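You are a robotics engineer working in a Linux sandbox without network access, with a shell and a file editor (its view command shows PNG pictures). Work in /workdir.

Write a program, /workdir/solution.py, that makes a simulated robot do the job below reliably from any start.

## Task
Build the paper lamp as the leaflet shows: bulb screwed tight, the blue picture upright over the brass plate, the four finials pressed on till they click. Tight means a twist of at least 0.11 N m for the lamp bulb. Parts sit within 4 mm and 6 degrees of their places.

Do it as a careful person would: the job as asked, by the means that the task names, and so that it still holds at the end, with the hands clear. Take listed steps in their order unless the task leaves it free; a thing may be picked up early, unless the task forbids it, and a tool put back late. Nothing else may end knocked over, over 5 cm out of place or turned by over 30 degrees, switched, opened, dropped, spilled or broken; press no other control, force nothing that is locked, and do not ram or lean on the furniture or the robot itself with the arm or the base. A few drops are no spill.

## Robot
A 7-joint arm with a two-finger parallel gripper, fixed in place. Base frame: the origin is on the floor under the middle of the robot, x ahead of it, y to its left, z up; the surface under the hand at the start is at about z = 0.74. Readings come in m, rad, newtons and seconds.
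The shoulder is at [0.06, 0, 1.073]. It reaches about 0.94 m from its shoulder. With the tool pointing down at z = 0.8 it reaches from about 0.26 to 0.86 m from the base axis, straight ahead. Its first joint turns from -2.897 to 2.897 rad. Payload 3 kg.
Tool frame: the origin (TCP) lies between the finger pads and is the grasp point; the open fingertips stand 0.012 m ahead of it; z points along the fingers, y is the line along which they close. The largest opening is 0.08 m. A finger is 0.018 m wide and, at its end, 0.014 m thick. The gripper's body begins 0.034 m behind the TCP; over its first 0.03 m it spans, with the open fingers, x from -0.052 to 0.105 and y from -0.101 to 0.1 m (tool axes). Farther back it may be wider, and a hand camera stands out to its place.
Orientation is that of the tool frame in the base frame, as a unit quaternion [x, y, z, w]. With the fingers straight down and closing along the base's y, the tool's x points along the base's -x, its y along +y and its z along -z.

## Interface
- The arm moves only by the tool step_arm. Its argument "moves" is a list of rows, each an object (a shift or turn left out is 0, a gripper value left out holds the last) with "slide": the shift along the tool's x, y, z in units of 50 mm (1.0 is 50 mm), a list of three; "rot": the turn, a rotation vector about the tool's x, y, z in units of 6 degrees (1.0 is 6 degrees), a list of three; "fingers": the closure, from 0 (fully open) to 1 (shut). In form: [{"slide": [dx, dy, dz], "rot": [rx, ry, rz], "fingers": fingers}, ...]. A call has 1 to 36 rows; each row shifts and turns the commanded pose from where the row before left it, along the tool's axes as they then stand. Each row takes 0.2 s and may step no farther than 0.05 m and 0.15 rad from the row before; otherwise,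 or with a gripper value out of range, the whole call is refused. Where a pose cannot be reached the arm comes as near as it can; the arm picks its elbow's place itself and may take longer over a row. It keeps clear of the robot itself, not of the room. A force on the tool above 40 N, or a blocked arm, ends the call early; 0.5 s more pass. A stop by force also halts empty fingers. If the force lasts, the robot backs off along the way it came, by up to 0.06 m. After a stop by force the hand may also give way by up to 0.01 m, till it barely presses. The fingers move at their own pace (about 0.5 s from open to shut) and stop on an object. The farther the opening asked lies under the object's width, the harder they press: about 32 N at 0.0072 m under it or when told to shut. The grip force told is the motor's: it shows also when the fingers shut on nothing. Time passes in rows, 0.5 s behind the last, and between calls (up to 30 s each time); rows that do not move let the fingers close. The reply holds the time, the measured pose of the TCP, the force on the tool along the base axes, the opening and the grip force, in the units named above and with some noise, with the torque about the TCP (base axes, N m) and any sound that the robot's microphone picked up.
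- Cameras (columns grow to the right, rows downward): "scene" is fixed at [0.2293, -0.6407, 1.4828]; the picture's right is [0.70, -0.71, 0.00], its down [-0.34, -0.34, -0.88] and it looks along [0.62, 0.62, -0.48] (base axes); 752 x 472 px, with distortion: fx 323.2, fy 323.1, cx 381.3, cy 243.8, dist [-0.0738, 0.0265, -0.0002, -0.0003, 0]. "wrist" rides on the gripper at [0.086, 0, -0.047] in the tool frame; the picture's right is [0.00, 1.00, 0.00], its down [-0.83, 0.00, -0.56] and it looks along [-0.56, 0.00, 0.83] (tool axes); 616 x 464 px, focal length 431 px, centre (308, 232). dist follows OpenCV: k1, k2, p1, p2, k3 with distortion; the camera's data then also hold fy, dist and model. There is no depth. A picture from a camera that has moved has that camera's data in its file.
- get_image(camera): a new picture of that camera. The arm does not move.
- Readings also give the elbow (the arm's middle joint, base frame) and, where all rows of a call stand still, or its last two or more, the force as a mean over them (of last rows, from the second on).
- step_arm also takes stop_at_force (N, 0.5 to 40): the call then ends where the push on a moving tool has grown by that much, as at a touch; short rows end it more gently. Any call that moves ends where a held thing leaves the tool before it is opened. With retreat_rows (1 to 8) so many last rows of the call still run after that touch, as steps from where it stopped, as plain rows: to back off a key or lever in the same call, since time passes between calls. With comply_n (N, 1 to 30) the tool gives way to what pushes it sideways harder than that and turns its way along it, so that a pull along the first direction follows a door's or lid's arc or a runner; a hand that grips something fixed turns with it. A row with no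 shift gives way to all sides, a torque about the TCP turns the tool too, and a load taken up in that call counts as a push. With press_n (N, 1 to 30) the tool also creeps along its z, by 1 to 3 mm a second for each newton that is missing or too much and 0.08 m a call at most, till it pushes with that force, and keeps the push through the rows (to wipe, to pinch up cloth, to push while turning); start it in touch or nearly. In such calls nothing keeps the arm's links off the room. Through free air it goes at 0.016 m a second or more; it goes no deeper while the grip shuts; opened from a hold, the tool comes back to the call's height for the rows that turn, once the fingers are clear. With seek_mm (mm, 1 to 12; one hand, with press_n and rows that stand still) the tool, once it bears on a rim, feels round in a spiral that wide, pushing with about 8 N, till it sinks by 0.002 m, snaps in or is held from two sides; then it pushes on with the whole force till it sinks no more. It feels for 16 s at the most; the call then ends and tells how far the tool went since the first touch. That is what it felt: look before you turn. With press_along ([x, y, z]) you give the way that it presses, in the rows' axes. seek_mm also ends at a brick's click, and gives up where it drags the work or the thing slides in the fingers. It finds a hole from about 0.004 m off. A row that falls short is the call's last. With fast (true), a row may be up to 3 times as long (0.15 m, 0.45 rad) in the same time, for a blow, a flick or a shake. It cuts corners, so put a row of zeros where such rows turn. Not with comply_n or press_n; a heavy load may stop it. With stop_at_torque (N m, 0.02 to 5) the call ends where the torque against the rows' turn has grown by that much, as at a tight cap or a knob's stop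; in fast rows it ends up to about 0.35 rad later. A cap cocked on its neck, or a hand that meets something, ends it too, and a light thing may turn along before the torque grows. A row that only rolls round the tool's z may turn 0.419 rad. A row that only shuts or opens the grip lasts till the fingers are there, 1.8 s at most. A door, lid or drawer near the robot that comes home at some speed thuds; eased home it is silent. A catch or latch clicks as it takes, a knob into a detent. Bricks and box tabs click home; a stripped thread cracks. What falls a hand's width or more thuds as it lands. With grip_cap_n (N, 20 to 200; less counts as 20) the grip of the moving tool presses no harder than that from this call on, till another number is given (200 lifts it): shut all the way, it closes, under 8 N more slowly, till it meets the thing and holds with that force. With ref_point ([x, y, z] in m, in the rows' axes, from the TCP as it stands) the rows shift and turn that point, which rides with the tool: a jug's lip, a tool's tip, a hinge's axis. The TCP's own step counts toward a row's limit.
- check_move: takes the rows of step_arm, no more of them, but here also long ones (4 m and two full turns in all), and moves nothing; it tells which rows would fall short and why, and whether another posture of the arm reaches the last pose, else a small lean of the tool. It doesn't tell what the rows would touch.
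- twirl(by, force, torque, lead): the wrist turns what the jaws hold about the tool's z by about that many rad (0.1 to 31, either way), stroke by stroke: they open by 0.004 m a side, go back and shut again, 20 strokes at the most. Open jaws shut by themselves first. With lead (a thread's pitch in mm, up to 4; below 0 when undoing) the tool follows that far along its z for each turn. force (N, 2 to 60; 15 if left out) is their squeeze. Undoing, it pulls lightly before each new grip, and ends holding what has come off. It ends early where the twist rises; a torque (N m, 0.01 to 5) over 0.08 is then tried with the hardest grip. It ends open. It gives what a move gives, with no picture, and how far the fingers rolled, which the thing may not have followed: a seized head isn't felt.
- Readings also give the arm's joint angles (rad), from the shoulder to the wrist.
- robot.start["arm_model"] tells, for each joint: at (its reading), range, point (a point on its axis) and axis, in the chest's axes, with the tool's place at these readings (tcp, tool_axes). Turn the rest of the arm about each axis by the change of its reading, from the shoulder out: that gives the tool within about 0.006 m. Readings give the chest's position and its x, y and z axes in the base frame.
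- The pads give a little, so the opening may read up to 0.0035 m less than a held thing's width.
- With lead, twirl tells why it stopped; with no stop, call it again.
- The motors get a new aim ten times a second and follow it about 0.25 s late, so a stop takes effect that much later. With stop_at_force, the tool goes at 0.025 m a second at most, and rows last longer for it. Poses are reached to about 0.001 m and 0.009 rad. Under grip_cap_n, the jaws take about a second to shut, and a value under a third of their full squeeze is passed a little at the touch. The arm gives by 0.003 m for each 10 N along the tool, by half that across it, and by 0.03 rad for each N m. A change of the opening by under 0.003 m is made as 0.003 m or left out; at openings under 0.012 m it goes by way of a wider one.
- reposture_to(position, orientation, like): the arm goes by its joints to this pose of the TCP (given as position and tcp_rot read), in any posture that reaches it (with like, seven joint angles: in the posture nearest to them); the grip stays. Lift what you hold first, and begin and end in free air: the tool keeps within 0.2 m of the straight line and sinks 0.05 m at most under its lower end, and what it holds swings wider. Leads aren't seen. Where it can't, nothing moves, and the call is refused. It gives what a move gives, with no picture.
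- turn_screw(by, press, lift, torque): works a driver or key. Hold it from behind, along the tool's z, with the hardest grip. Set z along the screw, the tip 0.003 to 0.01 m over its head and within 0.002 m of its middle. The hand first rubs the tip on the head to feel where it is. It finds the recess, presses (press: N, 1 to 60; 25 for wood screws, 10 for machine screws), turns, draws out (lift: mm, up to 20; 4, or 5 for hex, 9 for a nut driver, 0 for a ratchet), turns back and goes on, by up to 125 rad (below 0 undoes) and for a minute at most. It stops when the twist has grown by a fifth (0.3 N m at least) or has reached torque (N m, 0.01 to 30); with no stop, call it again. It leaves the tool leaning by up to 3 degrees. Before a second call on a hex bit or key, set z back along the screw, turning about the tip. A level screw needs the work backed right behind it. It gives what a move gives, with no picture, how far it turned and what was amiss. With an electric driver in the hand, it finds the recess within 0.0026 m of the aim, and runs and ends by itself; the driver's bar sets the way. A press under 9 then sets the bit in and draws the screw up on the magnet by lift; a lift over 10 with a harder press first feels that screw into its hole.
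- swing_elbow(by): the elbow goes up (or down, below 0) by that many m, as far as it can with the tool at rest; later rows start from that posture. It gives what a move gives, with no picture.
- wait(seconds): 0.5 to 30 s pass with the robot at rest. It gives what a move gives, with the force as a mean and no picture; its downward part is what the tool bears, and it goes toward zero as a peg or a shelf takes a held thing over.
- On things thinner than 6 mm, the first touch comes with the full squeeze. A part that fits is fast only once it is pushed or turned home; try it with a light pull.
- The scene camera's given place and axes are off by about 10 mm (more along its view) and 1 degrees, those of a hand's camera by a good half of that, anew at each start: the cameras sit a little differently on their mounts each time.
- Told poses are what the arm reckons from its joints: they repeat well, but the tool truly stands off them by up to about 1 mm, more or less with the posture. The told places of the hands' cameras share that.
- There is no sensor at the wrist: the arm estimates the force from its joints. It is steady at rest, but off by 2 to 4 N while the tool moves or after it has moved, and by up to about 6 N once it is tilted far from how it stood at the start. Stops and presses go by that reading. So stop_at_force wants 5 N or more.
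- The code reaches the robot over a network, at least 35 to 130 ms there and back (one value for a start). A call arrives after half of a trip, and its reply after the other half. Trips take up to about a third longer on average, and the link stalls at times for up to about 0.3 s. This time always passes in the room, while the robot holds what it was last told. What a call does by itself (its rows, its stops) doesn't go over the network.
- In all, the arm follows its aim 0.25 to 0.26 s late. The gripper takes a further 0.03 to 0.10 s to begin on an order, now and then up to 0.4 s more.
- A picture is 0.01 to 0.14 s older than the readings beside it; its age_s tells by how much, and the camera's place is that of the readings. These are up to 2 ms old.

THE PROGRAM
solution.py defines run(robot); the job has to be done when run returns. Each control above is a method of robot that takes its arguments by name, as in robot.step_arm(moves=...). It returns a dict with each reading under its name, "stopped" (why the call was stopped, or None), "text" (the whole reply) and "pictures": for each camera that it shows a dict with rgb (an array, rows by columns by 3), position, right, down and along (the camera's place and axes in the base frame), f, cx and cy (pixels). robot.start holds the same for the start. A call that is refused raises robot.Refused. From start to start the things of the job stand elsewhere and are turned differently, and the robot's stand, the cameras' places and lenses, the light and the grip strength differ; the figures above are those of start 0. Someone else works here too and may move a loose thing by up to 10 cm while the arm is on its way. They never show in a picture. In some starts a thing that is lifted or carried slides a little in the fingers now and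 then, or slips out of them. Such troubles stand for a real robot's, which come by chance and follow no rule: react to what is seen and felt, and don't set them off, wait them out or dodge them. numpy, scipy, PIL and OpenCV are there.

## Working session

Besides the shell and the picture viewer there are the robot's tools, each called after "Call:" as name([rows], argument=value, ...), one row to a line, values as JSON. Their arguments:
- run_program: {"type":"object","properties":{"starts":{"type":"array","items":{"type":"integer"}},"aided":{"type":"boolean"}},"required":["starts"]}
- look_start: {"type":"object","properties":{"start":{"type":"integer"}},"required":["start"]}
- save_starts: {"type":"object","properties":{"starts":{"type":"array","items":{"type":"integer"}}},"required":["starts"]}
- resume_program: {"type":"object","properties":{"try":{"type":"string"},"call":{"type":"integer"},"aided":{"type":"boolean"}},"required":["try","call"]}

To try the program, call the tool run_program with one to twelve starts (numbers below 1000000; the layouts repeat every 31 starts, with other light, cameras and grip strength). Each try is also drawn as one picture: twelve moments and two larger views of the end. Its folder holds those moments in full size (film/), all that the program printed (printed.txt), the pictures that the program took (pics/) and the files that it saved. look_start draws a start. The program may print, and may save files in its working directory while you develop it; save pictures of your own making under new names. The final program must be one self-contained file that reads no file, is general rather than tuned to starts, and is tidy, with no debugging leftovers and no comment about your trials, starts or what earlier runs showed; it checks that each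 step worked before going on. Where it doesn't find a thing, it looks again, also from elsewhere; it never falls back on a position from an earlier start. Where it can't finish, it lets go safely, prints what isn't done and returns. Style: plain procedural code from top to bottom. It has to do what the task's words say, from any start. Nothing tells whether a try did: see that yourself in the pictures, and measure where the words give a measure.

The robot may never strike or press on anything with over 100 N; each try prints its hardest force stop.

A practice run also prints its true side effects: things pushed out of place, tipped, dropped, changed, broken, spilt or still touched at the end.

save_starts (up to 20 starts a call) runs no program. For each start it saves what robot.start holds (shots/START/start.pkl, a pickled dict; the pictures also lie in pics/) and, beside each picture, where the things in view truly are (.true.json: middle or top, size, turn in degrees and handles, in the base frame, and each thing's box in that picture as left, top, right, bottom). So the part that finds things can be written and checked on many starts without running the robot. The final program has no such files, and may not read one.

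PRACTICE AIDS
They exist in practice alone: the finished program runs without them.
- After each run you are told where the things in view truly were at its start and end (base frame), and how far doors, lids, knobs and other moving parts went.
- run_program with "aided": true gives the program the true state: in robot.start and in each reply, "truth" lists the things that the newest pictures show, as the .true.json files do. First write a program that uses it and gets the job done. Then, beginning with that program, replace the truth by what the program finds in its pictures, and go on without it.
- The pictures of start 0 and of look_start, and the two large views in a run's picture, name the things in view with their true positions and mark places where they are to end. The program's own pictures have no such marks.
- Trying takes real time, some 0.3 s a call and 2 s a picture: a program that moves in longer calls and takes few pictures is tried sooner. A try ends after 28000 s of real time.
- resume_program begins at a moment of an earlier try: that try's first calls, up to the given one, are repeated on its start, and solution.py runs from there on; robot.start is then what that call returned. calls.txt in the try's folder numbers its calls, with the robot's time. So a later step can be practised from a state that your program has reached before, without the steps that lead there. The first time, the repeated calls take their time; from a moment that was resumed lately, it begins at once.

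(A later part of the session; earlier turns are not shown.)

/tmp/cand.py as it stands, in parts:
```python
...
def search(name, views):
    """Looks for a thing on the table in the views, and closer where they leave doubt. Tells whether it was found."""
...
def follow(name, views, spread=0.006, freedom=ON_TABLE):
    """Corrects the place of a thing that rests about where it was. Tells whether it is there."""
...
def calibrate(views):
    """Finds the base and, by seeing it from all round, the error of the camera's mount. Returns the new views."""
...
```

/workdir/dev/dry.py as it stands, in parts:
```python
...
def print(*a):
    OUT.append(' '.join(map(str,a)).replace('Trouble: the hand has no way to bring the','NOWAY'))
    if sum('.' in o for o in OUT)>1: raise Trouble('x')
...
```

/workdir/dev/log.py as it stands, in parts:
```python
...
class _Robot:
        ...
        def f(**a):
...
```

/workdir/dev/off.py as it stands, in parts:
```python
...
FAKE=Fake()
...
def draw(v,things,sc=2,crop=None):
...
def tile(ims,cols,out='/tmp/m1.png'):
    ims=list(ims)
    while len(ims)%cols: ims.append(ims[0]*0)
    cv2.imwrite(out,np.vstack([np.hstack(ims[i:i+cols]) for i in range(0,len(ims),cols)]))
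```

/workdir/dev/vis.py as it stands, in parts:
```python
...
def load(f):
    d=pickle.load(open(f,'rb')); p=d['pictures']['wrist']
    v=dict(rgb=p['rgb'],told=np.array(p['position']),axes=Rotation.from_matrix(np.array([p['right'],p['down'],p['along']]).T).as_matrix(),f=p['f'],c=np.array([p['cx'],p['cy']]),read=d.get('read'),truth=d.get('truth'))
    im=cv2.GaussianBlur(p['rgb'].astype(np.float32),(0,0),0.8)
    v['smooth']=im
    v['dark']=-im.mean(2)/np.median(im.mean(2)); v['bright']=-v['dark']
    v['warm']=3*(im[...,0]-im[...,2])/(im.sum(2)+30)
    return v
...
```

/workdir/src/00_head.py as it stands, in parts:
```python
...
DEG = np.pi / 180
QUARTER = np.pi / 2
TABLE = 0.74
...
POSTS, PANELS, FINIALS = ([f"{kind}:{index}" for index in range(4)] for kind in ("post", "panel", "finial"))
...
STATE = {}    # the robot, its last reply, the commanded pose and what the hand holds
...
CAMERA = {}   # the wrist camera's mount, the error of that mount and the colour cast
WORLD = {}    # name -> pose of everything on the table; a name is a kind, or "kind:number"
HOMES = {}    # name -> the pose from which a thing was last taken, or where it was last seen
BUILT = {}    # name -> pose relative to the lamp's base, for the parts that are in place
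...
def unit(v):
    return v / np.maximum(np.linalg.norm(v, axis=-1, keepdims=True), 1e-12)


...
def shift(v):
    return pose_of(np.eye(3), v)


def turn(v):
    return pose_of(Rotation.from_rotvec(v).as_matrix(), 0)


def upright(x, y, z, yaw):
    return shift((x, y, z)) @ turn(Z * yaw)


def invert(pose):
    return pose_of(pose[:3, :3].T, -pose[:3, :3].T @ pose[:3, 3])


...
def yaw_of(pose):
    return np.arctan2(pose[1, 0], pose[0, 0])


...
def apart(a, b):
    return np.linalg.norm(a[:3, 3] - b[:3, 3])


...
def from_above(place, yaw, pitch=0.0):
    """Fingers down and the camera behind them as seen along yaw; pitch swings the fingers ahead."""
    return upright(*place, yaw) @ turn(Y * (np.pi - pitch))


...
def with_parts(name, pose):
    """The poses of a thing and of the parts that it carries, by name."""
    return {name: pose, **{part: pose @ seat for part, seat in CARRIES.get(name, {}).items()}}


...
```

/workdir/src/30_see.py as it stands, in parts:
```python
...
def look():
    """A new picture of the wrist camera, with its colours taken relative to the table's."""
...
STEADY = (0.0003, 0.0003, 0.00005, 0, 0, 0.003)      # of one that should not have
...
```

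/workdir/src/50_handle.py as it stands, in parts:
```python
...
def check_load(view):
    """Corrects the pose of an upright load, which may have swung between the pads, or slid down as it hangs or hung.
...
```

Call:
resume_program(try="065_start579", call=392, aided=true)

```text
start 579: the program ran to its end; ended at 799 s after 33 calls; force stops 0; side effects: an panel1 is still touched; picture: runs/066_start579/film.png
truly, at the start (base frame, m): paper lamp base middle [0.83, -0.027, 0.767], turned -102.0 degrees; lamp post middle [0.8, 0.415, 0.847], turned 0.0 degrees; lamp post middle [0.8, 0.365, 0.847], turned -90.0 degrees; lamp post middle [0.8, 0.315, 0.847], turned 90.0 degrees; lamp post middle [0.8, 0.265, 0.847], turned 180.0 degrees; white lattice panel middle [0.813, -0.22, 0.825], turned -90.0 degrees; white lattice panel middle [0.763, -0.22, 0.825], turned -90.0 degrees; white lattice panel middle [0.717, -0.22, 0.825], turned -90.0 degrees; blue picture panel middle [0.663, -0.22, 0.825], turned -90.0 degrees; lamp top frame middle [0.629, 0.412, 0.769], turned 158.0 degrees; lamp bulb middle [0.926, -0.18, 0.755], turned -22.0 degrees; brass finial middle [0.851, 0.12, 0.749], turned 57.0 degrees; brass finial middle [0.761, 0.157, 0.749], turned -9.0 degrees; brass finial middle [0.567, 0.241, 0.749], turned -114.0 degrees; brass finial middle [0.598, -0.187, 0.749], turned -174.0 degrees
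truly, at the end (base frame, m): paper lamp base middle [0.721, -0.029, 0.767], turned -95.0 degrees; lamp post middle [0.654, -0.083, 0.858], turned -5.0 degrees; lamp post middle [0.666, 0.036, 0.857], turned -95.0 degrees; lamp post middle [0.775, -0.094, 0.857], turned 86.0 degrees; lamp post middle [0.786, 0.025, 0.857], turned 175.0 degrees; white lattice panel middle [0.713, -0.089, 0.853], turned -5.0 degrees; white lattice panel middle [0.726, 0.03, 0.853], turned 175.0 degrees; white lattice panel middle [0.78, -0.035, 0.853], turned 85.0 degrees; blue picture panel middle [0.663, -0.22, 0.825], turned -90.0 degrees; lamp top frame middle [0.629, 0.412, 0.769], turned 158.0 degrees; brass finial middle [0.63, 0.271, 0.749], turned -134.0 degrees; brass finial middle [0.761, 0.157, 0.749], turned -9.0 degrees; brass finial middle [0.567, 0.241, 0.749], turned -114.0 degrees; brass finial middle [0.598, -0.187, 0.749], turned -174.0 degrees; paper lamp leaflet middle [1.042, 0.1, 0.873], turned -89.0 degrees
[[ 0.  1.  0.]
 [ 1. -0.  0.]
 [ 0.  0. -1.]]
start [ 60.8   2.9 305.5] F [-1.   1.4 -2.6] | base [-0.  0. -6.] y0 t0 | post [ 60.5 -61.   85. ] y90 t0 | post [60.  59.5 84. ] y180 t0 | anel [ 60.6  -3.7 249. ] y90 t0
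down True [ 60.8   2.8 297.5] F [-1.4  1.4  0.1] | base [-0.  0. -6.] y0 t0 | post [ 60.5 -61.   85. ] y90 t0 | post [60.  59.5 84. ] y180 t0 | anel [ 61.6  -3.6 241. ] y90 t0
down True [ 60.9   3.  291.4] F [-0.1  0.8  0.1] | base [-0.  0. -6.] y0 t0 | post [ 59.6 -62.   85. ] y90 t1 | post [60.  59.5 85. ] y180 t0 | anel [ 60.6  -3.7 235. ] y90 t0 | post [ 60.6 -62.   85. ] y90 t1 | anel [ 61.6  -3.6 235. ] y90 t0
down True [ 60.8   3.2 285.3] F [-1.3  1.5  0.9] | base [-0.  0. -6.] y0 t0 | post [ 59.6 -62.   85. ] y90 t1 | post [60.  59.5 85. ] y180 t0 | anel [ 60.6  -3.7 229. ] y90 t0
down True [ 60.6   3.  279. ] F [-1.4  2.   0.8] | base [-0.  0. -6.] y0 t0 | post [ 59.6 -62.   85. ] y90 t1 | post [60.  59.5 85. ] y180 t0 | anel [ 60.6  -3.7 222. ] y90 t0
down True [ 60.8   3.1 238.7] F [-0.9  0.7  2. ] | base [-0.  0. -6.] y0 t0 | post [ 59.6 -62.   85. ] y90 t1 | post [61.  59.5 85. ] y180 t0 | anel [ 60.6  -3.7 182. ] y90 t0
down True [ 60.9   3.5 199.2] F [-1.   0.7  1.1] | base [-0.  0. -6.] y0 t0 | post [ 59.7 -63.   85. ] y90 t2 | post [61.  59.5 85. ] y180 t0 | anel [ 60.6  -3.7 142. ] y90 t0
down True [ 61.2   2.8 169.9] F [-0.7  1.8  0.3] | base [-0.  0. -6.] y0 t0 | post [ 60. -66.  85.] y90 t3 | post [61.  59.5 85. ] y180 t1 | anel [ 61.6  -3.6 113. ] y90 t0
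down True [ 60.5   3.4 150.1] F [0.2 1.1 1.1] | base [-0.  0. -6.] y0 t0 | post [ 60. -66.  85.] y90 t4 | post [60.  59.5 84. ] y181 t0 | anel [60.6 -3.7 93. ] y90 t0 | post [ 60.1 -67.   85. ] y90 t4
down True [ 60.3   3.6 139.7] F [0.5 1.3 3. ] | base [-0.  0. -6.] y0 t0 | post [ 60. -66.  85.] y90 t4 | post [60.  59.5 84. ] y181 t0 | anel [60.5 -2.7 83. ] y90 t1
down False [ 60.5   3.9 137.3] F [0.9 1.2 1.6] | base [-0.  0. -6.] y0 t0 | post [ 59.6 -62.   85. ] y90 t1 | post [60.  59.5 84. ] y181 t0 | anel [60.5 -2.7 80. ] y90 t0
```

```bash
cd /workdir && cat > dev/rp.py <<'E'
# offline replay of the pictures of a final-build run
exec(open('/workdir/dev/off.py').read())
import json,os
from PIL import Image
def open_run(run):
    global PM
    d='/workdir/runs/'+run
    calls=[int(l.split()[0]) for l in open(d+'/calls.txt') if 'get_image' in l]
    pics=sorted((f for f in glob.glob(d+'/pics/*_wrist.png') if not f.endswith('/000_wrist.png')),key=lambda f:int(os.path.basename(f).split('_')[0]))
    PM=dict(zip(calls,pics)); CAMERA.clear(); WORLD.clear(); BUILT.clear()
    CAMERA.update(mount=MOUNT,error=np.eye(4)); WORLD['table']=shift(Z*TABLE)
    views=[lp(i) for i in calls[:7]]; Q=[lp(i) for i in calls[7:12]]
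    globals()['look_at']=lambda *a:[Q.pop(0)] if Q else []
    views+=calibrate(views)
    for n in ("leaflet","frame","panel rack","post rack","block"): search(n,views)
    return views
def lp(i,w=0.05,load=None):
    p=json.load(open(PM[i][:-3]+'json')); p['rgb']=np.array(Image.open(PM[i]).convert('RGB'))
    rd=dict(_s); rd['grip_width']=w; FAKE.d=dict(pictures=dict(wrist=p),read=rd); STATE.update(robot=FAKE,reply=rd,load=load,clicks=0,attempt=0,width=w)
    v=look(); v['rgb']=p['rgb']; return v
E
cat > dev/o579.py <<'E'
exec(open('/workdir/dev/rp.py').read())
open_run('065_start579')
T=upright(0.721,-0.029,0.773,-95*DEG); WORLD['base']=T
corners=[turn(Z*s*QUARTER)@shift((-0.06,-0.06,0)) for s in range(4)]; sides=[turn(Z*s*QUARTER)@shift((0,-0.06,0)) for s in range(4)]
P=sorted(PANELS,key=lambda n:WORLD[n][0,3]); print(P)
BUILT.update({'bulb':shift(Z*0.001),**dict(zip(POSTS,corners)),P[1]:sides[2],P[2]:sides[3]}); WORLD.update(with_parts('base',T))
def rel(): d=invert(T)@WORLD['base']; return (d[:3,3]*1000).round(1),round(yaw_of(d)/DEG,1)
_fit=fit
def fit(*a,**k):
    r=_fit(*a,**k); F.append((round(float(r[1]),2),int(r[2]))); return r
F=[]
v=lp(375,0.03); print(follow('base',[v]),rel(),F)
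name=P[3]; HOMES[name]=WORLD.pop(name)
for spin in (0,):
    held=invert(from_above(Z*0.136,0)@shift(X*0.007)); v=lp(388,0.005,(name,held)); F.clear(); check_load(v); d=STATE['load'][1]@invert(held)
    print('load',F,d[:3,3]*1000,Rotation.from_matrix(d[:3,:3]).as_rotvec()/DEG); F.clear()
    B=WORLD['base']
    print(follow('base',[v]),rel(),F)
    a=draw(v,[('base',WORLD['base']),(name,v['tool']@v['load'][1])],1)
    WORLD.update(with_parts('base',B)); print(_fit([v],'base',B,STEADY,0.002)[1:]); b=draw(v,[('base',B)],1)
    tile([a,b],2)
E
python3 dev/o579.py
```

```text
['panel:3', 'panel:2', 'panel:1', 'panel:0']
True (array([ 0.7, -1.8, -0. ]), np.float64(-0.1)) [(0.94, 1202)]
load [(0.99, 316), (0.96, 307), (0.88, 291), (0.86, 289), (0.84, 292), (0.82, 283), (0.82, 277), (0.81, 269), (0.79, 260), (0.78, 252), (0.77, 246), (0.99, 316)] [-0.1444 -0.0078 -0.2907] [ 0.0181 -0.001   0.    ]
True (array([ 1.4, -2.3, -0. ]), np.float64(-0.7)) [(0.91, 1148)]
(np.float64(0.9287442799046306), np.float64(1174.5171590752925))
```

```bash
cd /workdir && cat > dev/stat_rest.py <<'E'
import glob,re,numpy as np
R=[]
for f in sorted(glob.glob('/workdir/runs/0[2-6]*/log.txt')):
    last=None; lines=open(f).read().split('\n')
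    for i,l in enumerate(lines):
        m=re.search(r' load (\w+)\S* .*change \[(.*?)\]',l)
        if m: last=(m[1],[float(x) for x in m[2].split()])
        if ' TAKE ' in l: last=None
        m=re.search(r'lower rest (\S+)',l)
        if m and last and last[0]=='panel': R.append((float(m[1]),f.split('/')[3],l.split()[0],last[1][2]))
r=np.array([x[0] for x in R]); print(len(r),np.percentile(r,[1,10,50,90,97,99]))
for x in R:
    if x[0]>2.4: print(x)
E
python3 dev/stat_rest.py
```

```text
460 [-4.764 -1.5    0.8    1.5    6.414 95.53 ]
(94.3, '020_start167', '469.6', -0.06)
(97.3, '020_start167', '490.8', -0.0)
(8.9, '020_start167', '551.7', 0.01)
(5.3, '020_start167', '684.2', -0.02)
(4.3, '020_start169', '424.4', 0.01)
(158.1, '020_start169', '463.5', 1.26)
(10.1, '020_start169', '484.2', 0.02)
(9.9, '020_start169', '506.4', 0.03)
(24.1, '020_start169', '536.2', 0.03)
(161.8, '020_start175', '503.6', 0.04)
(160.8, '020_start175', '530.0', 0.05)
(148.8, '020_start175', '554.3', 0.06)
(19.7, '020_start175', '582.3', 0.06)
(3.9, '020_start177', '454.8', -0.01)
(7.8, '020_start177', '491.7', 0.01)
(3.0, '020_start178', '503.7', -0.01)
(4.2, '024_start181', '604.7', 0.9)
(2.6, '025_start221', '494.7', 3.7)
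(3.3, '025_start223', '672.8', 0.48)
(21.2, '027_start110', '756.8', 0.04)
(21.3, '027_start110', '787.8', 0.01)
(3.9, '029_start316', '603.0', 15.62)
(3.6, '035_start519', '495.6', 12.47)
(6.0, '056_start545', '577.8', 6.29)
```

```bash
cd /workdir && cat > dev/opanel.py <<'E'
# how do the two posts beside a new panel score in the inspection picture?
exec(open('/workdir/dev/rp.py').read())
import re
from multiprocessing import Pool
def score(v,name):
    out=[]
    for p in POSTS:
        if p in BUILT and apart(WORLD[p],WORLD[name])<0.07:
            a=fit([v],p,WORLD[p],(0.001,)*3+(0.005,)*3,0.003)
            b=fit([v],p,WORLD[p],(0.0005,)*3+(0.04,0.04,0.005),0.012)
            way=unit((WORLD[p]-WORLD[name])[:3,3])
            out.append((round(float(a[1]),2),int(a[2]),round(float(b[1]),2),int(b[2]),round(float(b[0][:3,2]@way/DEG),1)))
    return out
def job(f):
    d=os.path.dirname(f); res=[]; n=None
    for l in open(f):
        m=re.search(r'#(\d+) picture',l)
        if m: n=int(m[1])
        m=re.search(r'sits (panel:\d) True',l)
        if m and os.path.exists(d+'/v%03d.pkl'%n):
            st=pickle.load(open(d+'/v%03d.pkl'%n,'rb'))['state']
            if m[1] not in st['BUILT']: continue
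            WORLD.clear(); WORLD.update(st['WORLD']); BUILT.clear(); BUILT.update(st['BUILT']); CAMERA.update(st['CAMERA']); v=lv(d+'/v%03d.pkl'%n)
            follow('base',[v]); res.append((d.split('/')[-1],n,score(v,m[1])))
    return res
if __name__=='__main__':
    open_run('065_start579'); T=upright(0.721,-0.029,0.773,-95*DEG); WORLD['base']=T
    corners=[turn(Z*s*QUARTER)@shift((-0.06,-0.06,0)) for s in range(4)]; sides=[turn(Z*s*QUARTER)@shift((0,-0.06,0)) for s in range(4)]
    P=sorted(PANELS,key=lambda n:WORLD[n][0,3]); BUILT.update({'bulb':shift(Z*0.001),**dict(zip(POSTS,corners))})
    for n,k,i in((P[1],2,350),(P[2],3,375),(P[3],1,402),(P[0],0,428)):
        BUILT[n]=sides[k]; WORLD.update(with_parts('base',WORLD['base'])); v=lp(i,0.03); follow('base',[v]); print(i,score(v,n))
    cv2.setNumThreads(0)
    R=sum(Pool(6).map(job,sorted(glob.glob('/workdir/runs/0[23]*/log.txt'))),[])
    A=np.array([s for r in R for s in r[2]]); print(len(R),len(A)); print(np.percentile(A,[0,1,5,50,95,99,100],axis=0).round(2))
    print([(r[0],r[1],r[2]) for r in R if any(s[0]<0.5 or abs(s[4])>2.2 for s in r[2])][:12])
E
nproc; timeout 550 python3 dev/opanel.py
```

```text
2
350 [(0.99, 154, 0.99, 153, -0.1), (1.0, 157, 1.0, 156, 0.0)]
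375 [(0.97, 171, 0.97, 171, 0.0), (0.96, 101, 0.97, 101, -0.3)]
402 [(0.14, 19, 0.94, 130, 4.8), (0.33, 40, 0.8, 109, 5.2)]
428 [(0.87, 120, 0.87, 120, 0.0), (0.11, 12, 0.9, 104, -1.2)]
472 944
[[  0.27  15.     0.25  15.    -2.1 ]
 [  0.54  29.43   0.43  28.    -0.91]
 [  0.72  41.15   0.7   37.    -0.3 ]
 [  0.95 119.     0.95 119.    -0.  ]
 [  1.   214.85   1.   212.85   0.3 ]
 [  1.   238.     1.   238.     1.86]
 [  1.   247.     1.   247.     6.1 ]]
[('024_start196', 447, [(0.71, 56, 0.71, 56, -0.1), (0.52, 49, 0.59, 66, 2.9)]), ('025_start221', 467, [(0.98, 80, 0.98, 80, -0.0), (0.56, 55, 0.27, 28, 5.5)]), ('025_start223', 492, [(0.5, 48, 0.25, 28, 5.0), (0.92, 74, 0.92, 74, -0.0)]), ('027_start114', 503, [(1.0, 84, 1.0, 84, -0.0), (0.57, 58, 0.33, 36, 5.2)]), ('027_start249', 530, [(0.82, 72, 1.0, 86, -1.6), (0.27, 19, 0.49, 32, -0.8)]), ('027_start255', 346, [(0.92, 154, 0.92, 153, 0.2), (0.35, 35, 0.35, 39, 1.4)]), ('027_start255', 591, [(0.54, 52, 0.28, 30, 6.1), (0.97, 82, 0.97, 82, -0.0)]), ('027_start259', 421, [(0.38, 38, 0.36, 36, -0.4), (0.31, 24, 0.51, 65, 1.1)]), ('027_start267', 461, [(0.7, 60, 0.61, 62, 2.4), (1.0, 84, 0.99, 84, 0.0)]), ('027_start83', 499, [(0.99, 81, 0.99, 81, -0.0), (0.59, 62, 0.61, 76, 3.6)]), ('030_start389', 292, [(1.0, 193, 0.99, 193, -0.1), (0.84, 158, 0.71, 143, 2.5)])]
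```

```bash
cd /workdir; wc -l src/*.py; cat src/00_head.py src/10_plan.py
```

```text
  171 src/00_head.py
  140 src/10_plan.py
  150 src/20_move.py
  294 src/30_see.py
  241 src/40_stock.py
  398 src/50_handle.py
  336 src/60_job.py
 1730 total
"""Builds the paper lamp: bulb, four posts, three lattice panels, the picture, the top frame, four finials.

Every pose is a 4 x 4 matrix in the robot's base frame; lengths are in metres and angles in radians.
"""
from contextlib import suppress

import cv2
import numpy as np
from scipy import ndimage
from scipy.spatial.transform import Rotation

X, Y, Z = np.eye(3)
DEG = np.pi / 180
QUARTER = np.pi / 2
TABLE = 0.74
RACK_TOP = TABLE + 0.024
POSTS, PANELS, FINIALS = ([f"{kind}:{index}" for index in range(4)] for kind in ("post", "panel", "finial"))
PARTS = ["bulb", *POSTS, *PANELS, "frame", *FINIALS]

STATE = {}    # the robot, its last reply, the commanded pose and what the hand holds
ARM = {}      # the arm's joint axes and limits
CAMERA = {}   # the wrist camera's mount, the error of that mount and the colour cast
WORLD = {}    # name -> pose of everything on the table; a name is a kind, or "kind:number"
HOMES = {}    # name -> the pose from which a thing was last taken, or where it was last seen
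BUILT = {}    # name -> pose relative to the lamp's base, for the parts that are in place
MISSES = []   # the tool poses at which a grip has failed
DICE = np.random.default_rng(0)     # varies the plan when a step is tried again


class Trouble(Exception):
    """A step did not come off; it may be tried again after a new look."""


class NoWay(Trouble):
    """The arm cannot get to a pose without meeting something."""


# ---------------------------------------------------------------- poses

def unit(v):
    return v / np.maximum(np.linalg.norm(v, axis=-1, keepdims=True), 1e-12)


def pose_of(rotation, place):
    pose = np.eye(4)
    pose[:3, :3], pose[:3, 3] = rotation, place
    return pose


def shift(v):
    return pose_of(np.eye(3), v)


def turn(v):
    return pose_of(Rotation.from_rotvec(v).as_matrix(), 0)


def upright(x, y, z, yaw):
    return shift((x, y, z)) @ turn(Z * yaw)


def invert(pose):
    return pose_of(pose[:3, :3].T, -pose[:3, :3].T @ pose[:3, 3])


def apply(pose, points):
    return np.asarray(points) @ pose[:3, :3].T + pose[:3, 3]


def yaw_of(pose):
    return np.arctan2(pose[1, 0], pose[0, 0])


def heading(yaw):
    return np.array([np.cos(yaw), np.sin(yaw), 0])


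def wrap(angle, period=2 * np.pi):
    return (angle + period / 2) % period - period / 2


def apart(a, b):
    return np.linalg.norm(a[:3, 3] - b[:3, 3])


def angle_between(a, b):
    return Rotation.from_matrix(a[:3, :3].T @ b[:3, :3]).magnitude()


def from_above(place, yaw, pitch=0.0):
    """Fingers down and the camera behind them as seen along yaw; pitch swings the fingers ahead."""
    return upright(*place, yaw) @ turn(Y * (np.pi - pitch))


def kind_of(name):
    return name.split(":")[0]


# ---------------------------------------------------------------- the kit

def solid(colour, profile, sides=32, stretch=(1, 1), at=(0, 0)):
    """A body with a regular section round z, from its profile of (height, radius) in millimetres."""
    angles = (np.arange(sides + 1) + 0.5) * 2 * np.pi / sides
    ring = np.stack([np.cos(angles), np.sin(angles)], 1) * stretch / np.cos(np.pi / sides)
    return colour, np.array([[(*(radius * point + at), height) for point in ring] for height, radius in profile]) / 1000


def cuboid(colour, half_x, half_y, low, high, at=(0, 0)):
    return solid(colour, [(low, 0), (low, 1), (high, 1), (high, 0)], 4, (half_x, half_y), at)


CORNERS = np.array([(-1, -1), (1, -1), (1, 1), (-1, 1)])
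GLOBE = [(47 - 19 * np.cos(angle), 19 * np.sin(angle)) for angle in np.linspace(62, 180, 11) * DEG]

# The base, the racks and the block have their origin on top, a post where its shoulder rests, the others
# at their bottom. The brass plate and the face of a panel look along -y; a post's grooves open to +x and +y.
SOLIDS = {
    "base": [cuboid("dark", 80, 80, -30, 0), solid("white", [(0, 16.2), (21, 16.2), (21, 0)]),
             *(cuboid("black", 6.4, 6.4, -0.1, 0, 60 * corner) for corner in CORNERS)],
    "post": [cuboid("dark", 10, 10, 0, 160), solid("wood", [(160, 4), (178, 4), (183, 1.75), (183, 0)]),
             cuboid("wood", 6, 6, -16, 0)],
    "panel": [cuboid("wood", 54, 2.5, 0, 158)],
    "frame": [solid("dark", [(6, 46), (0, 46), (0, 75), (12, 75), (12, 46), (6, 46)], 4), cuboid("dark", 72, 7, 46, 58),
              cuboid("dark", 6, 6, 12, 46, (58, 0)), cuboid("dark", 6, 6, 12, 46, (-58, 0))],
    "finial": [solid("brass", [(0, 0), (0, 9), (13.5, 9), (16.5, 6.3), (21.5, 8.7), (26, 7.7), (30.5, 3), (33.5, 0)])],
    "bulb": [solid("white", [(19, 9), *GLOBE]), solid("steel", [(0, 0), (0, 6), (2, 8.3), (19, 8.3)])],
    "post rack": [cuboid("wood", 22.5, 100, -24, 0)],
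    "panel rack": [cuboid("wood", 67.5, 95, -28, 0)],
    "block": [cuboid("wood", 25, 25, -24, 0)],
    "leaflet": [cuboid("white", 211, 2, 0, 300)],
    "table": [cuboid("table", 2000, 2000, -200, 0)],
    "unseen": [cuboid("table", 500, 1000, 0, 265)],     # stands for all things until they have been seen
    "lamp": [cuboid("table", 92, 92, 0, 265)],          # stands for the finished lamp when planning ahead
}
SHAPES = {kind: [((grid.max((0, 1)) + grid.min((0, 1))) / 2, np.ptp(grid, axis=(0, 1)) / 2) for _, grid in solids]
          for kind, solids in SOLIDS.items()}
SLOTS = (-0.075, -0.025, 0.025, 0.075)
CARRIES = {"base": BUILT, "post rack": {name: shift((0, y, 0)) for name, y in zip(POSTS, SLOTS)},
           "panel rack": {name: shift((0, y, -0.022)) for name, y in zip(PANELS, SLOTS)}}

# The hand without its fingers, as boxes (centre, half sizes): body (two), flange, knob, cable, plug, camera and stalk.
HAND = [((0, 0, -0.052), (0.021, 0.102, 0.018)), ((0, 0, -0.085), (0.03, 0.098, 0.017)),
        ((0, 0, -0.16), (0.046, 0.032, 0.06)), ((0, -0.06, -0.125), (0.027, 0.03, 0.025)),
        ((0, 0.066, -0.11), (0.012, 0.03, 0.012)), ((-0.04, 0, -0.067), (0.013, 0.018, 0.023)),
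        ((0.092, 0, -0.057), (0.019, 0.017, 0.02)), ((0.055, 0, -0.075), (0.03, 0.007, 0.02))]
# The last two links as balls (centre, radius), from the middle of the wrist:
# y is the axis of joint 6, z that of joint 5 or 7.
FOREARM = np.array([(0, 30, 0, 54), (0, 80, 0, 52), (0, 88, -40, 46), (0, 88, -80, 42), (0, 78, -125, 40),
                    (0, 50, -175, 48), (0, 0, -220, 62), (0, 0, -275, 62), (0, 0, -330, 62)]) / 1000
WRIST = np.array([(0, 0, 0, 50), (-44, 0, 0, 50), (-88, 0, -37, 47), (-88, 0, 0, 47), (-88, 0, 40, 47),
                  (-88, 0, 80, 47)]) / 1000


def with_parts(name, pose):
    """The poses of a thing and of the parts that it carries, by name."""
    return {name: pose, **{part: pose @ seat for part, seat in CARRIES.get(name, {}).items()}}


def forget(name):
    """Takes a thing, and what it carries, off the table as it is known."""
    if name in WORLD:
        HOMES[name] = WORLD[name]
    for part in with_parts(name, np.eye(4)):
        WORLD.pop(part, None)


def finger_shape(width):
    return [box for side in (1, -1) for box in (((0, side * (width / 2 + 0.007), 0), (0.009, 0.007, 0.012)),
                                                ((0, side * (width / 2 + 0.012), -0.023), (0.0105, 0.012, 0.011)))]


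# ---------------------------------------------------------------- reach and clearance

def load_arm(start):
    model, chest = start["arm_model"], pose_of(np.array(start["chest axes"]).T, start["chest position"])
    tool = Rotation.from_matrix(np.array(model["tool_axes"]).T).as_matrix()
    ARM.update(at=np.array(model["at"]), limits=np.array(model["range"]), points=apply(chest, model["point"]),
               axes=unit(np.array(model["axis"]) @ chest[:3, :3].T), tool=chest @ pose_of(tool, model["tcp"]))


def forward(joints):
    """The tool poses, joint places and joint axes for rows of joint angles."""
    moved, points, axes = np.tile(np.eye(4), (len(joints), 1, 1)), [], []
    for axis, point, angle in zip(ARM["axes"], ARM["points"], (joints - ARM["at"]).T[..., None, None]):
        points.append(moved[:, :3, :3] @ point + moved[:, :3, 3])
        axes.append(moved[:, :3, :3] @ axis)
        cross = np.cross(np.eye(3), axis)
        rotation = np.eye(3) + np.sin(angle) * cross + (1 - np.cos(angle)) * (cross @ cross)
        moved[:, :3, :3] = moved[:, :3, :3] @ rotation
        moved[:, :3, 3] = points[-1] - moved[:, :3, :3] @ point
    return moved @ ARM["tool"], np.stack(points, 1), np.stack(axes, 1)


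def inverse(poses, joints, rounds=12, relax=False):
    """Joint angles for tool poses, from the given ones on; relax also brings the elbow upright."""
    low, high = ARM["limits"].T
    for count in range(rounds):
        tool, points, axes = forward(joints)
        swing = Rotation.from_matrix(poses[:, :3, :3] @ tool[:, :3, :3].transpose(0, 2, 1)).as_rotvec()
        error = np.hstack([poses[:, :3, 3] - tool[:, :3, 3], 0.3 * swing])[..., None]
        rate = np.concatenate([np.cross(axes, tool[:, None, :3, 3] - points), 0.3 * axes], 2)
        pull = (joints * [0, 0, -0.3, 0, -0.05, 0, 0] * (relax and count < rounds - 5))[..., None]
        step = pull + rate @ np.linalg.solve(rate.transpose(0, 2, 1) @ rate + 2e-4 * np.eye(6),
                                             error - rate.transpose(0, 2, 1) @ pull)
        joints = joints + step[..., 0] * np.minimum(1, 0.5 / (np.abs(step).max(1) + 1e-9))
        joints[:, :6] = np.clip(joints[:, :6], low[:6], high[:6])
    return joints, np.linalg.norm(error[..., 0], axis=1)


def postures(paths):
    """For paths of tool poses (count, length, 4, 4): the best joint angles along each, and their cost."""
    low, high = ARM["limits"].T
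    twists = (0, 1.5, -1.5)
    poses = np.concatenate([paths] * len(twists))
    joints = np.tile([0, 0.3, 0, 2.0, 0, 0.8, 0], (len(poses), 1))
    joints[:, 0] = np.arctan2(poses[:, 0, 1, 3], poses[:, 0, 0, 3])
    joints[:, 4] = np.repeat(twists, len(paths))
    off = forward(joints)[0][:, :3, :3].transpose(0, 2, 1) @ poses[:, 0, :3, :3]
    joints[:, 6] = np.arctan2(off[:, 1, 0] - off[:, 0, 1], off[:, 0, 0] + off[:, 1, 1])
    joints, worst = inverse(poses[:, 0], joints, 26, relax=True)
    middle = (low[6] + high[6]) / 2
    joints[:, 6] = middle + wrap(joints[:, 6] - middle)
    along = [joints]
    for index in range(1, paths.shape[1]):
        joints, error = inverse(poses[:, index], joints, 9)
        along.append(joints)
        worst = np.maximum(worst, error)
    along = np.stack(along, 1)
    room = np.minimum(along - low, high - along).min((1, 2))
    room = np.minimum(room, along[..., 3].min(1) - 0.53)      # the elbow is straight at about 0.47
    room = np.minimum(room, 1 - np.abs(along[..., 2]).max(1))       # and should stay above the arm
    twisted, travelled = np.abs(along[:, 0, [2, 4]]).sum(1), np.ptp(along, axis=1).max(1)
    cost = 0.1 * twisted + 0.3 * travelled + 2 * np.maximum(0.45 - room, 0)
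    cost = np.where((worst < 0.001) & (room > 0.1), cost, np.inf).reshape(len(twists), -1)
    best, each = cost.argmin(0), np.arange(len(paths))
    return along[best * len(paths) + each], cost[best, each]


def boxes_of(shape, poses):
    """The poses (..., boxes, 4, 4) and half sizes of a shape's boxes."""
    centres, halves = zip(*shape)
    return poses[..., None, :, :] @ np.array([shift(centre) for centre in centres]), np.array(halves)


def world_boxes(skip=()):
    parts = [boxes_of(SHAPES[kind_of(name)], pose) for name, pose in WORLD.items() if name not in skip]
    return np.concatenate([part[0] for part in parts]), np.concatenate([part[1] for part in parts])


def gaps(poses, halves, skip):
    """For boxes (count, boxes, 4, 4): how far each stays from the things on the table (5 cm at most)."""
    fixed, sizes = world_boxes(skip)
    centres = np.einsum("oji,nboj->nboi", fixed[:, :3, :3], poses[:, :, None, :3, 3] - fixed[:, :3, 3])
    rough = np.linalg.norm(np.maximum(np.abs(centres) - sizes, 0), axis=-1) - np.linalg.norm(halves, axis=1)[:, None]
    index, box, other = np.nonzero(rough < 0.05)
    own = (fixed[other, :3, :3].transpose(0, 2, 1) @ poses[index, box, :3, :3]).transpose(0, 2, 1)
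    crossed = unit(np.cross(own[:, :, None], np.eye(3)).reshape(-1, 9, 3) + 1e-7 * X)
    axes = np.concatenate([np.broadcast_to(np.eye(3), own.shape), own, crossed], 1)
    spaces = (np.abs(axes @ centres[index, box, other, :, None]) - np.abs(axes) @ sizes[other, :, None]
              - np.abs(axes @ own.transpose(0, 2, 1)) @ halves[box, :, None])
    result = np.full(poses.shape[:2], 0.05)
    np.minimum.at(result, (index, box), spaces.max((1, 2)))
    return result


def hand_gap(tools, width, skip=(), load=None):
    """The clearance of the hand, and of a load (name, pose in the hand). Fingers may come closer than the rest."""
    gap = gaps(*boxes_of(finger_shape(width) + HAND, tools), skip)
    gap = np.minimum(5 * gap[:, :4].min(1), gap[:, 4:].min(1))
    if load:
        gap = np.minimum(gap, gaps(*boxes_of(SHAPES[kind_of(load[0])], tools @ load[1]), skip).min(1))
    return gap


def distances(points, names):
    """How far each point (..., 3) lies from the nearest of some things."""
    poses, halves = world_boxes([name for name in WORLD if name not in names])
    local = np.einsum("bji,...bj->...bi", poses[:, :3, :3], points[..., None, :] - poses[:, :3, 3])
    return np.linalg.norm(np.maximum(np.abs(local) - halves, 0), axis=-1).min(-1)


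def arm_gap(joints, skip=()):
    """The clearance of the forearm and the wrist; it counts for less, as their shape is known less well."""
    _, points, axes = forward(joints)
    centres = [points[:, None, 5] + balls[:, :3] @ np.stack([np.cross(axes[:, 5], along), axes[:, 5], along], 1)
               for balls, along in ((FOREARM, axes[:, 4]), (WRIST, axes[:, 6]))]
    return 0.8 * (distances(np.hstack(centres), set(WORLD) - set(skip)) - np.r_[FOREARM[:, 3], WRIST[:, 3]]).min(1)


def rate_paths(paths, width, skip=(), load=None):
    """The joint angles and a cost for each path of tool poses; infinite if it is blocked or out of reach."""
    paths = np.array(paths)
    gap = hand_gap(paths.reshape(-1, 4, 4), width, skip, load).reshape(paths.shape[:2]).min(1)
    joints, cost = np.zeros(paths.shape[:2] + (7,)), np.full(len(paths), np.inf)
    free = np.flatnonzero(gap > 0.003)
    if len(free):
        joints[free], cost[free] = postures(paths[free])
        gap[free] = np.minimum(gap[free], arm_gap(joints[free].reshape(-1, 7), skip).reshape(len(free), -1).min(1))
    cost += 60 * np.maximum(0.015 - gap, 0) + 0.2 * STATE["attempt"] * DICE.random(len(paths))
    return joints, np.where(gap > 0.003, cost, np.inf)


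def best_path(paths, penalties, width, skip=(), load=None):
    """The index of the best of several paths, and the joint angles along it."""
    joints, cost = rate_paths(paths, width, skip, load)
    best = int(np.argmin(cost + penalties))
    if np.isinf(cost[best]):
        raise NoWay("the hand has no free way")
    return best, joints[best]
```

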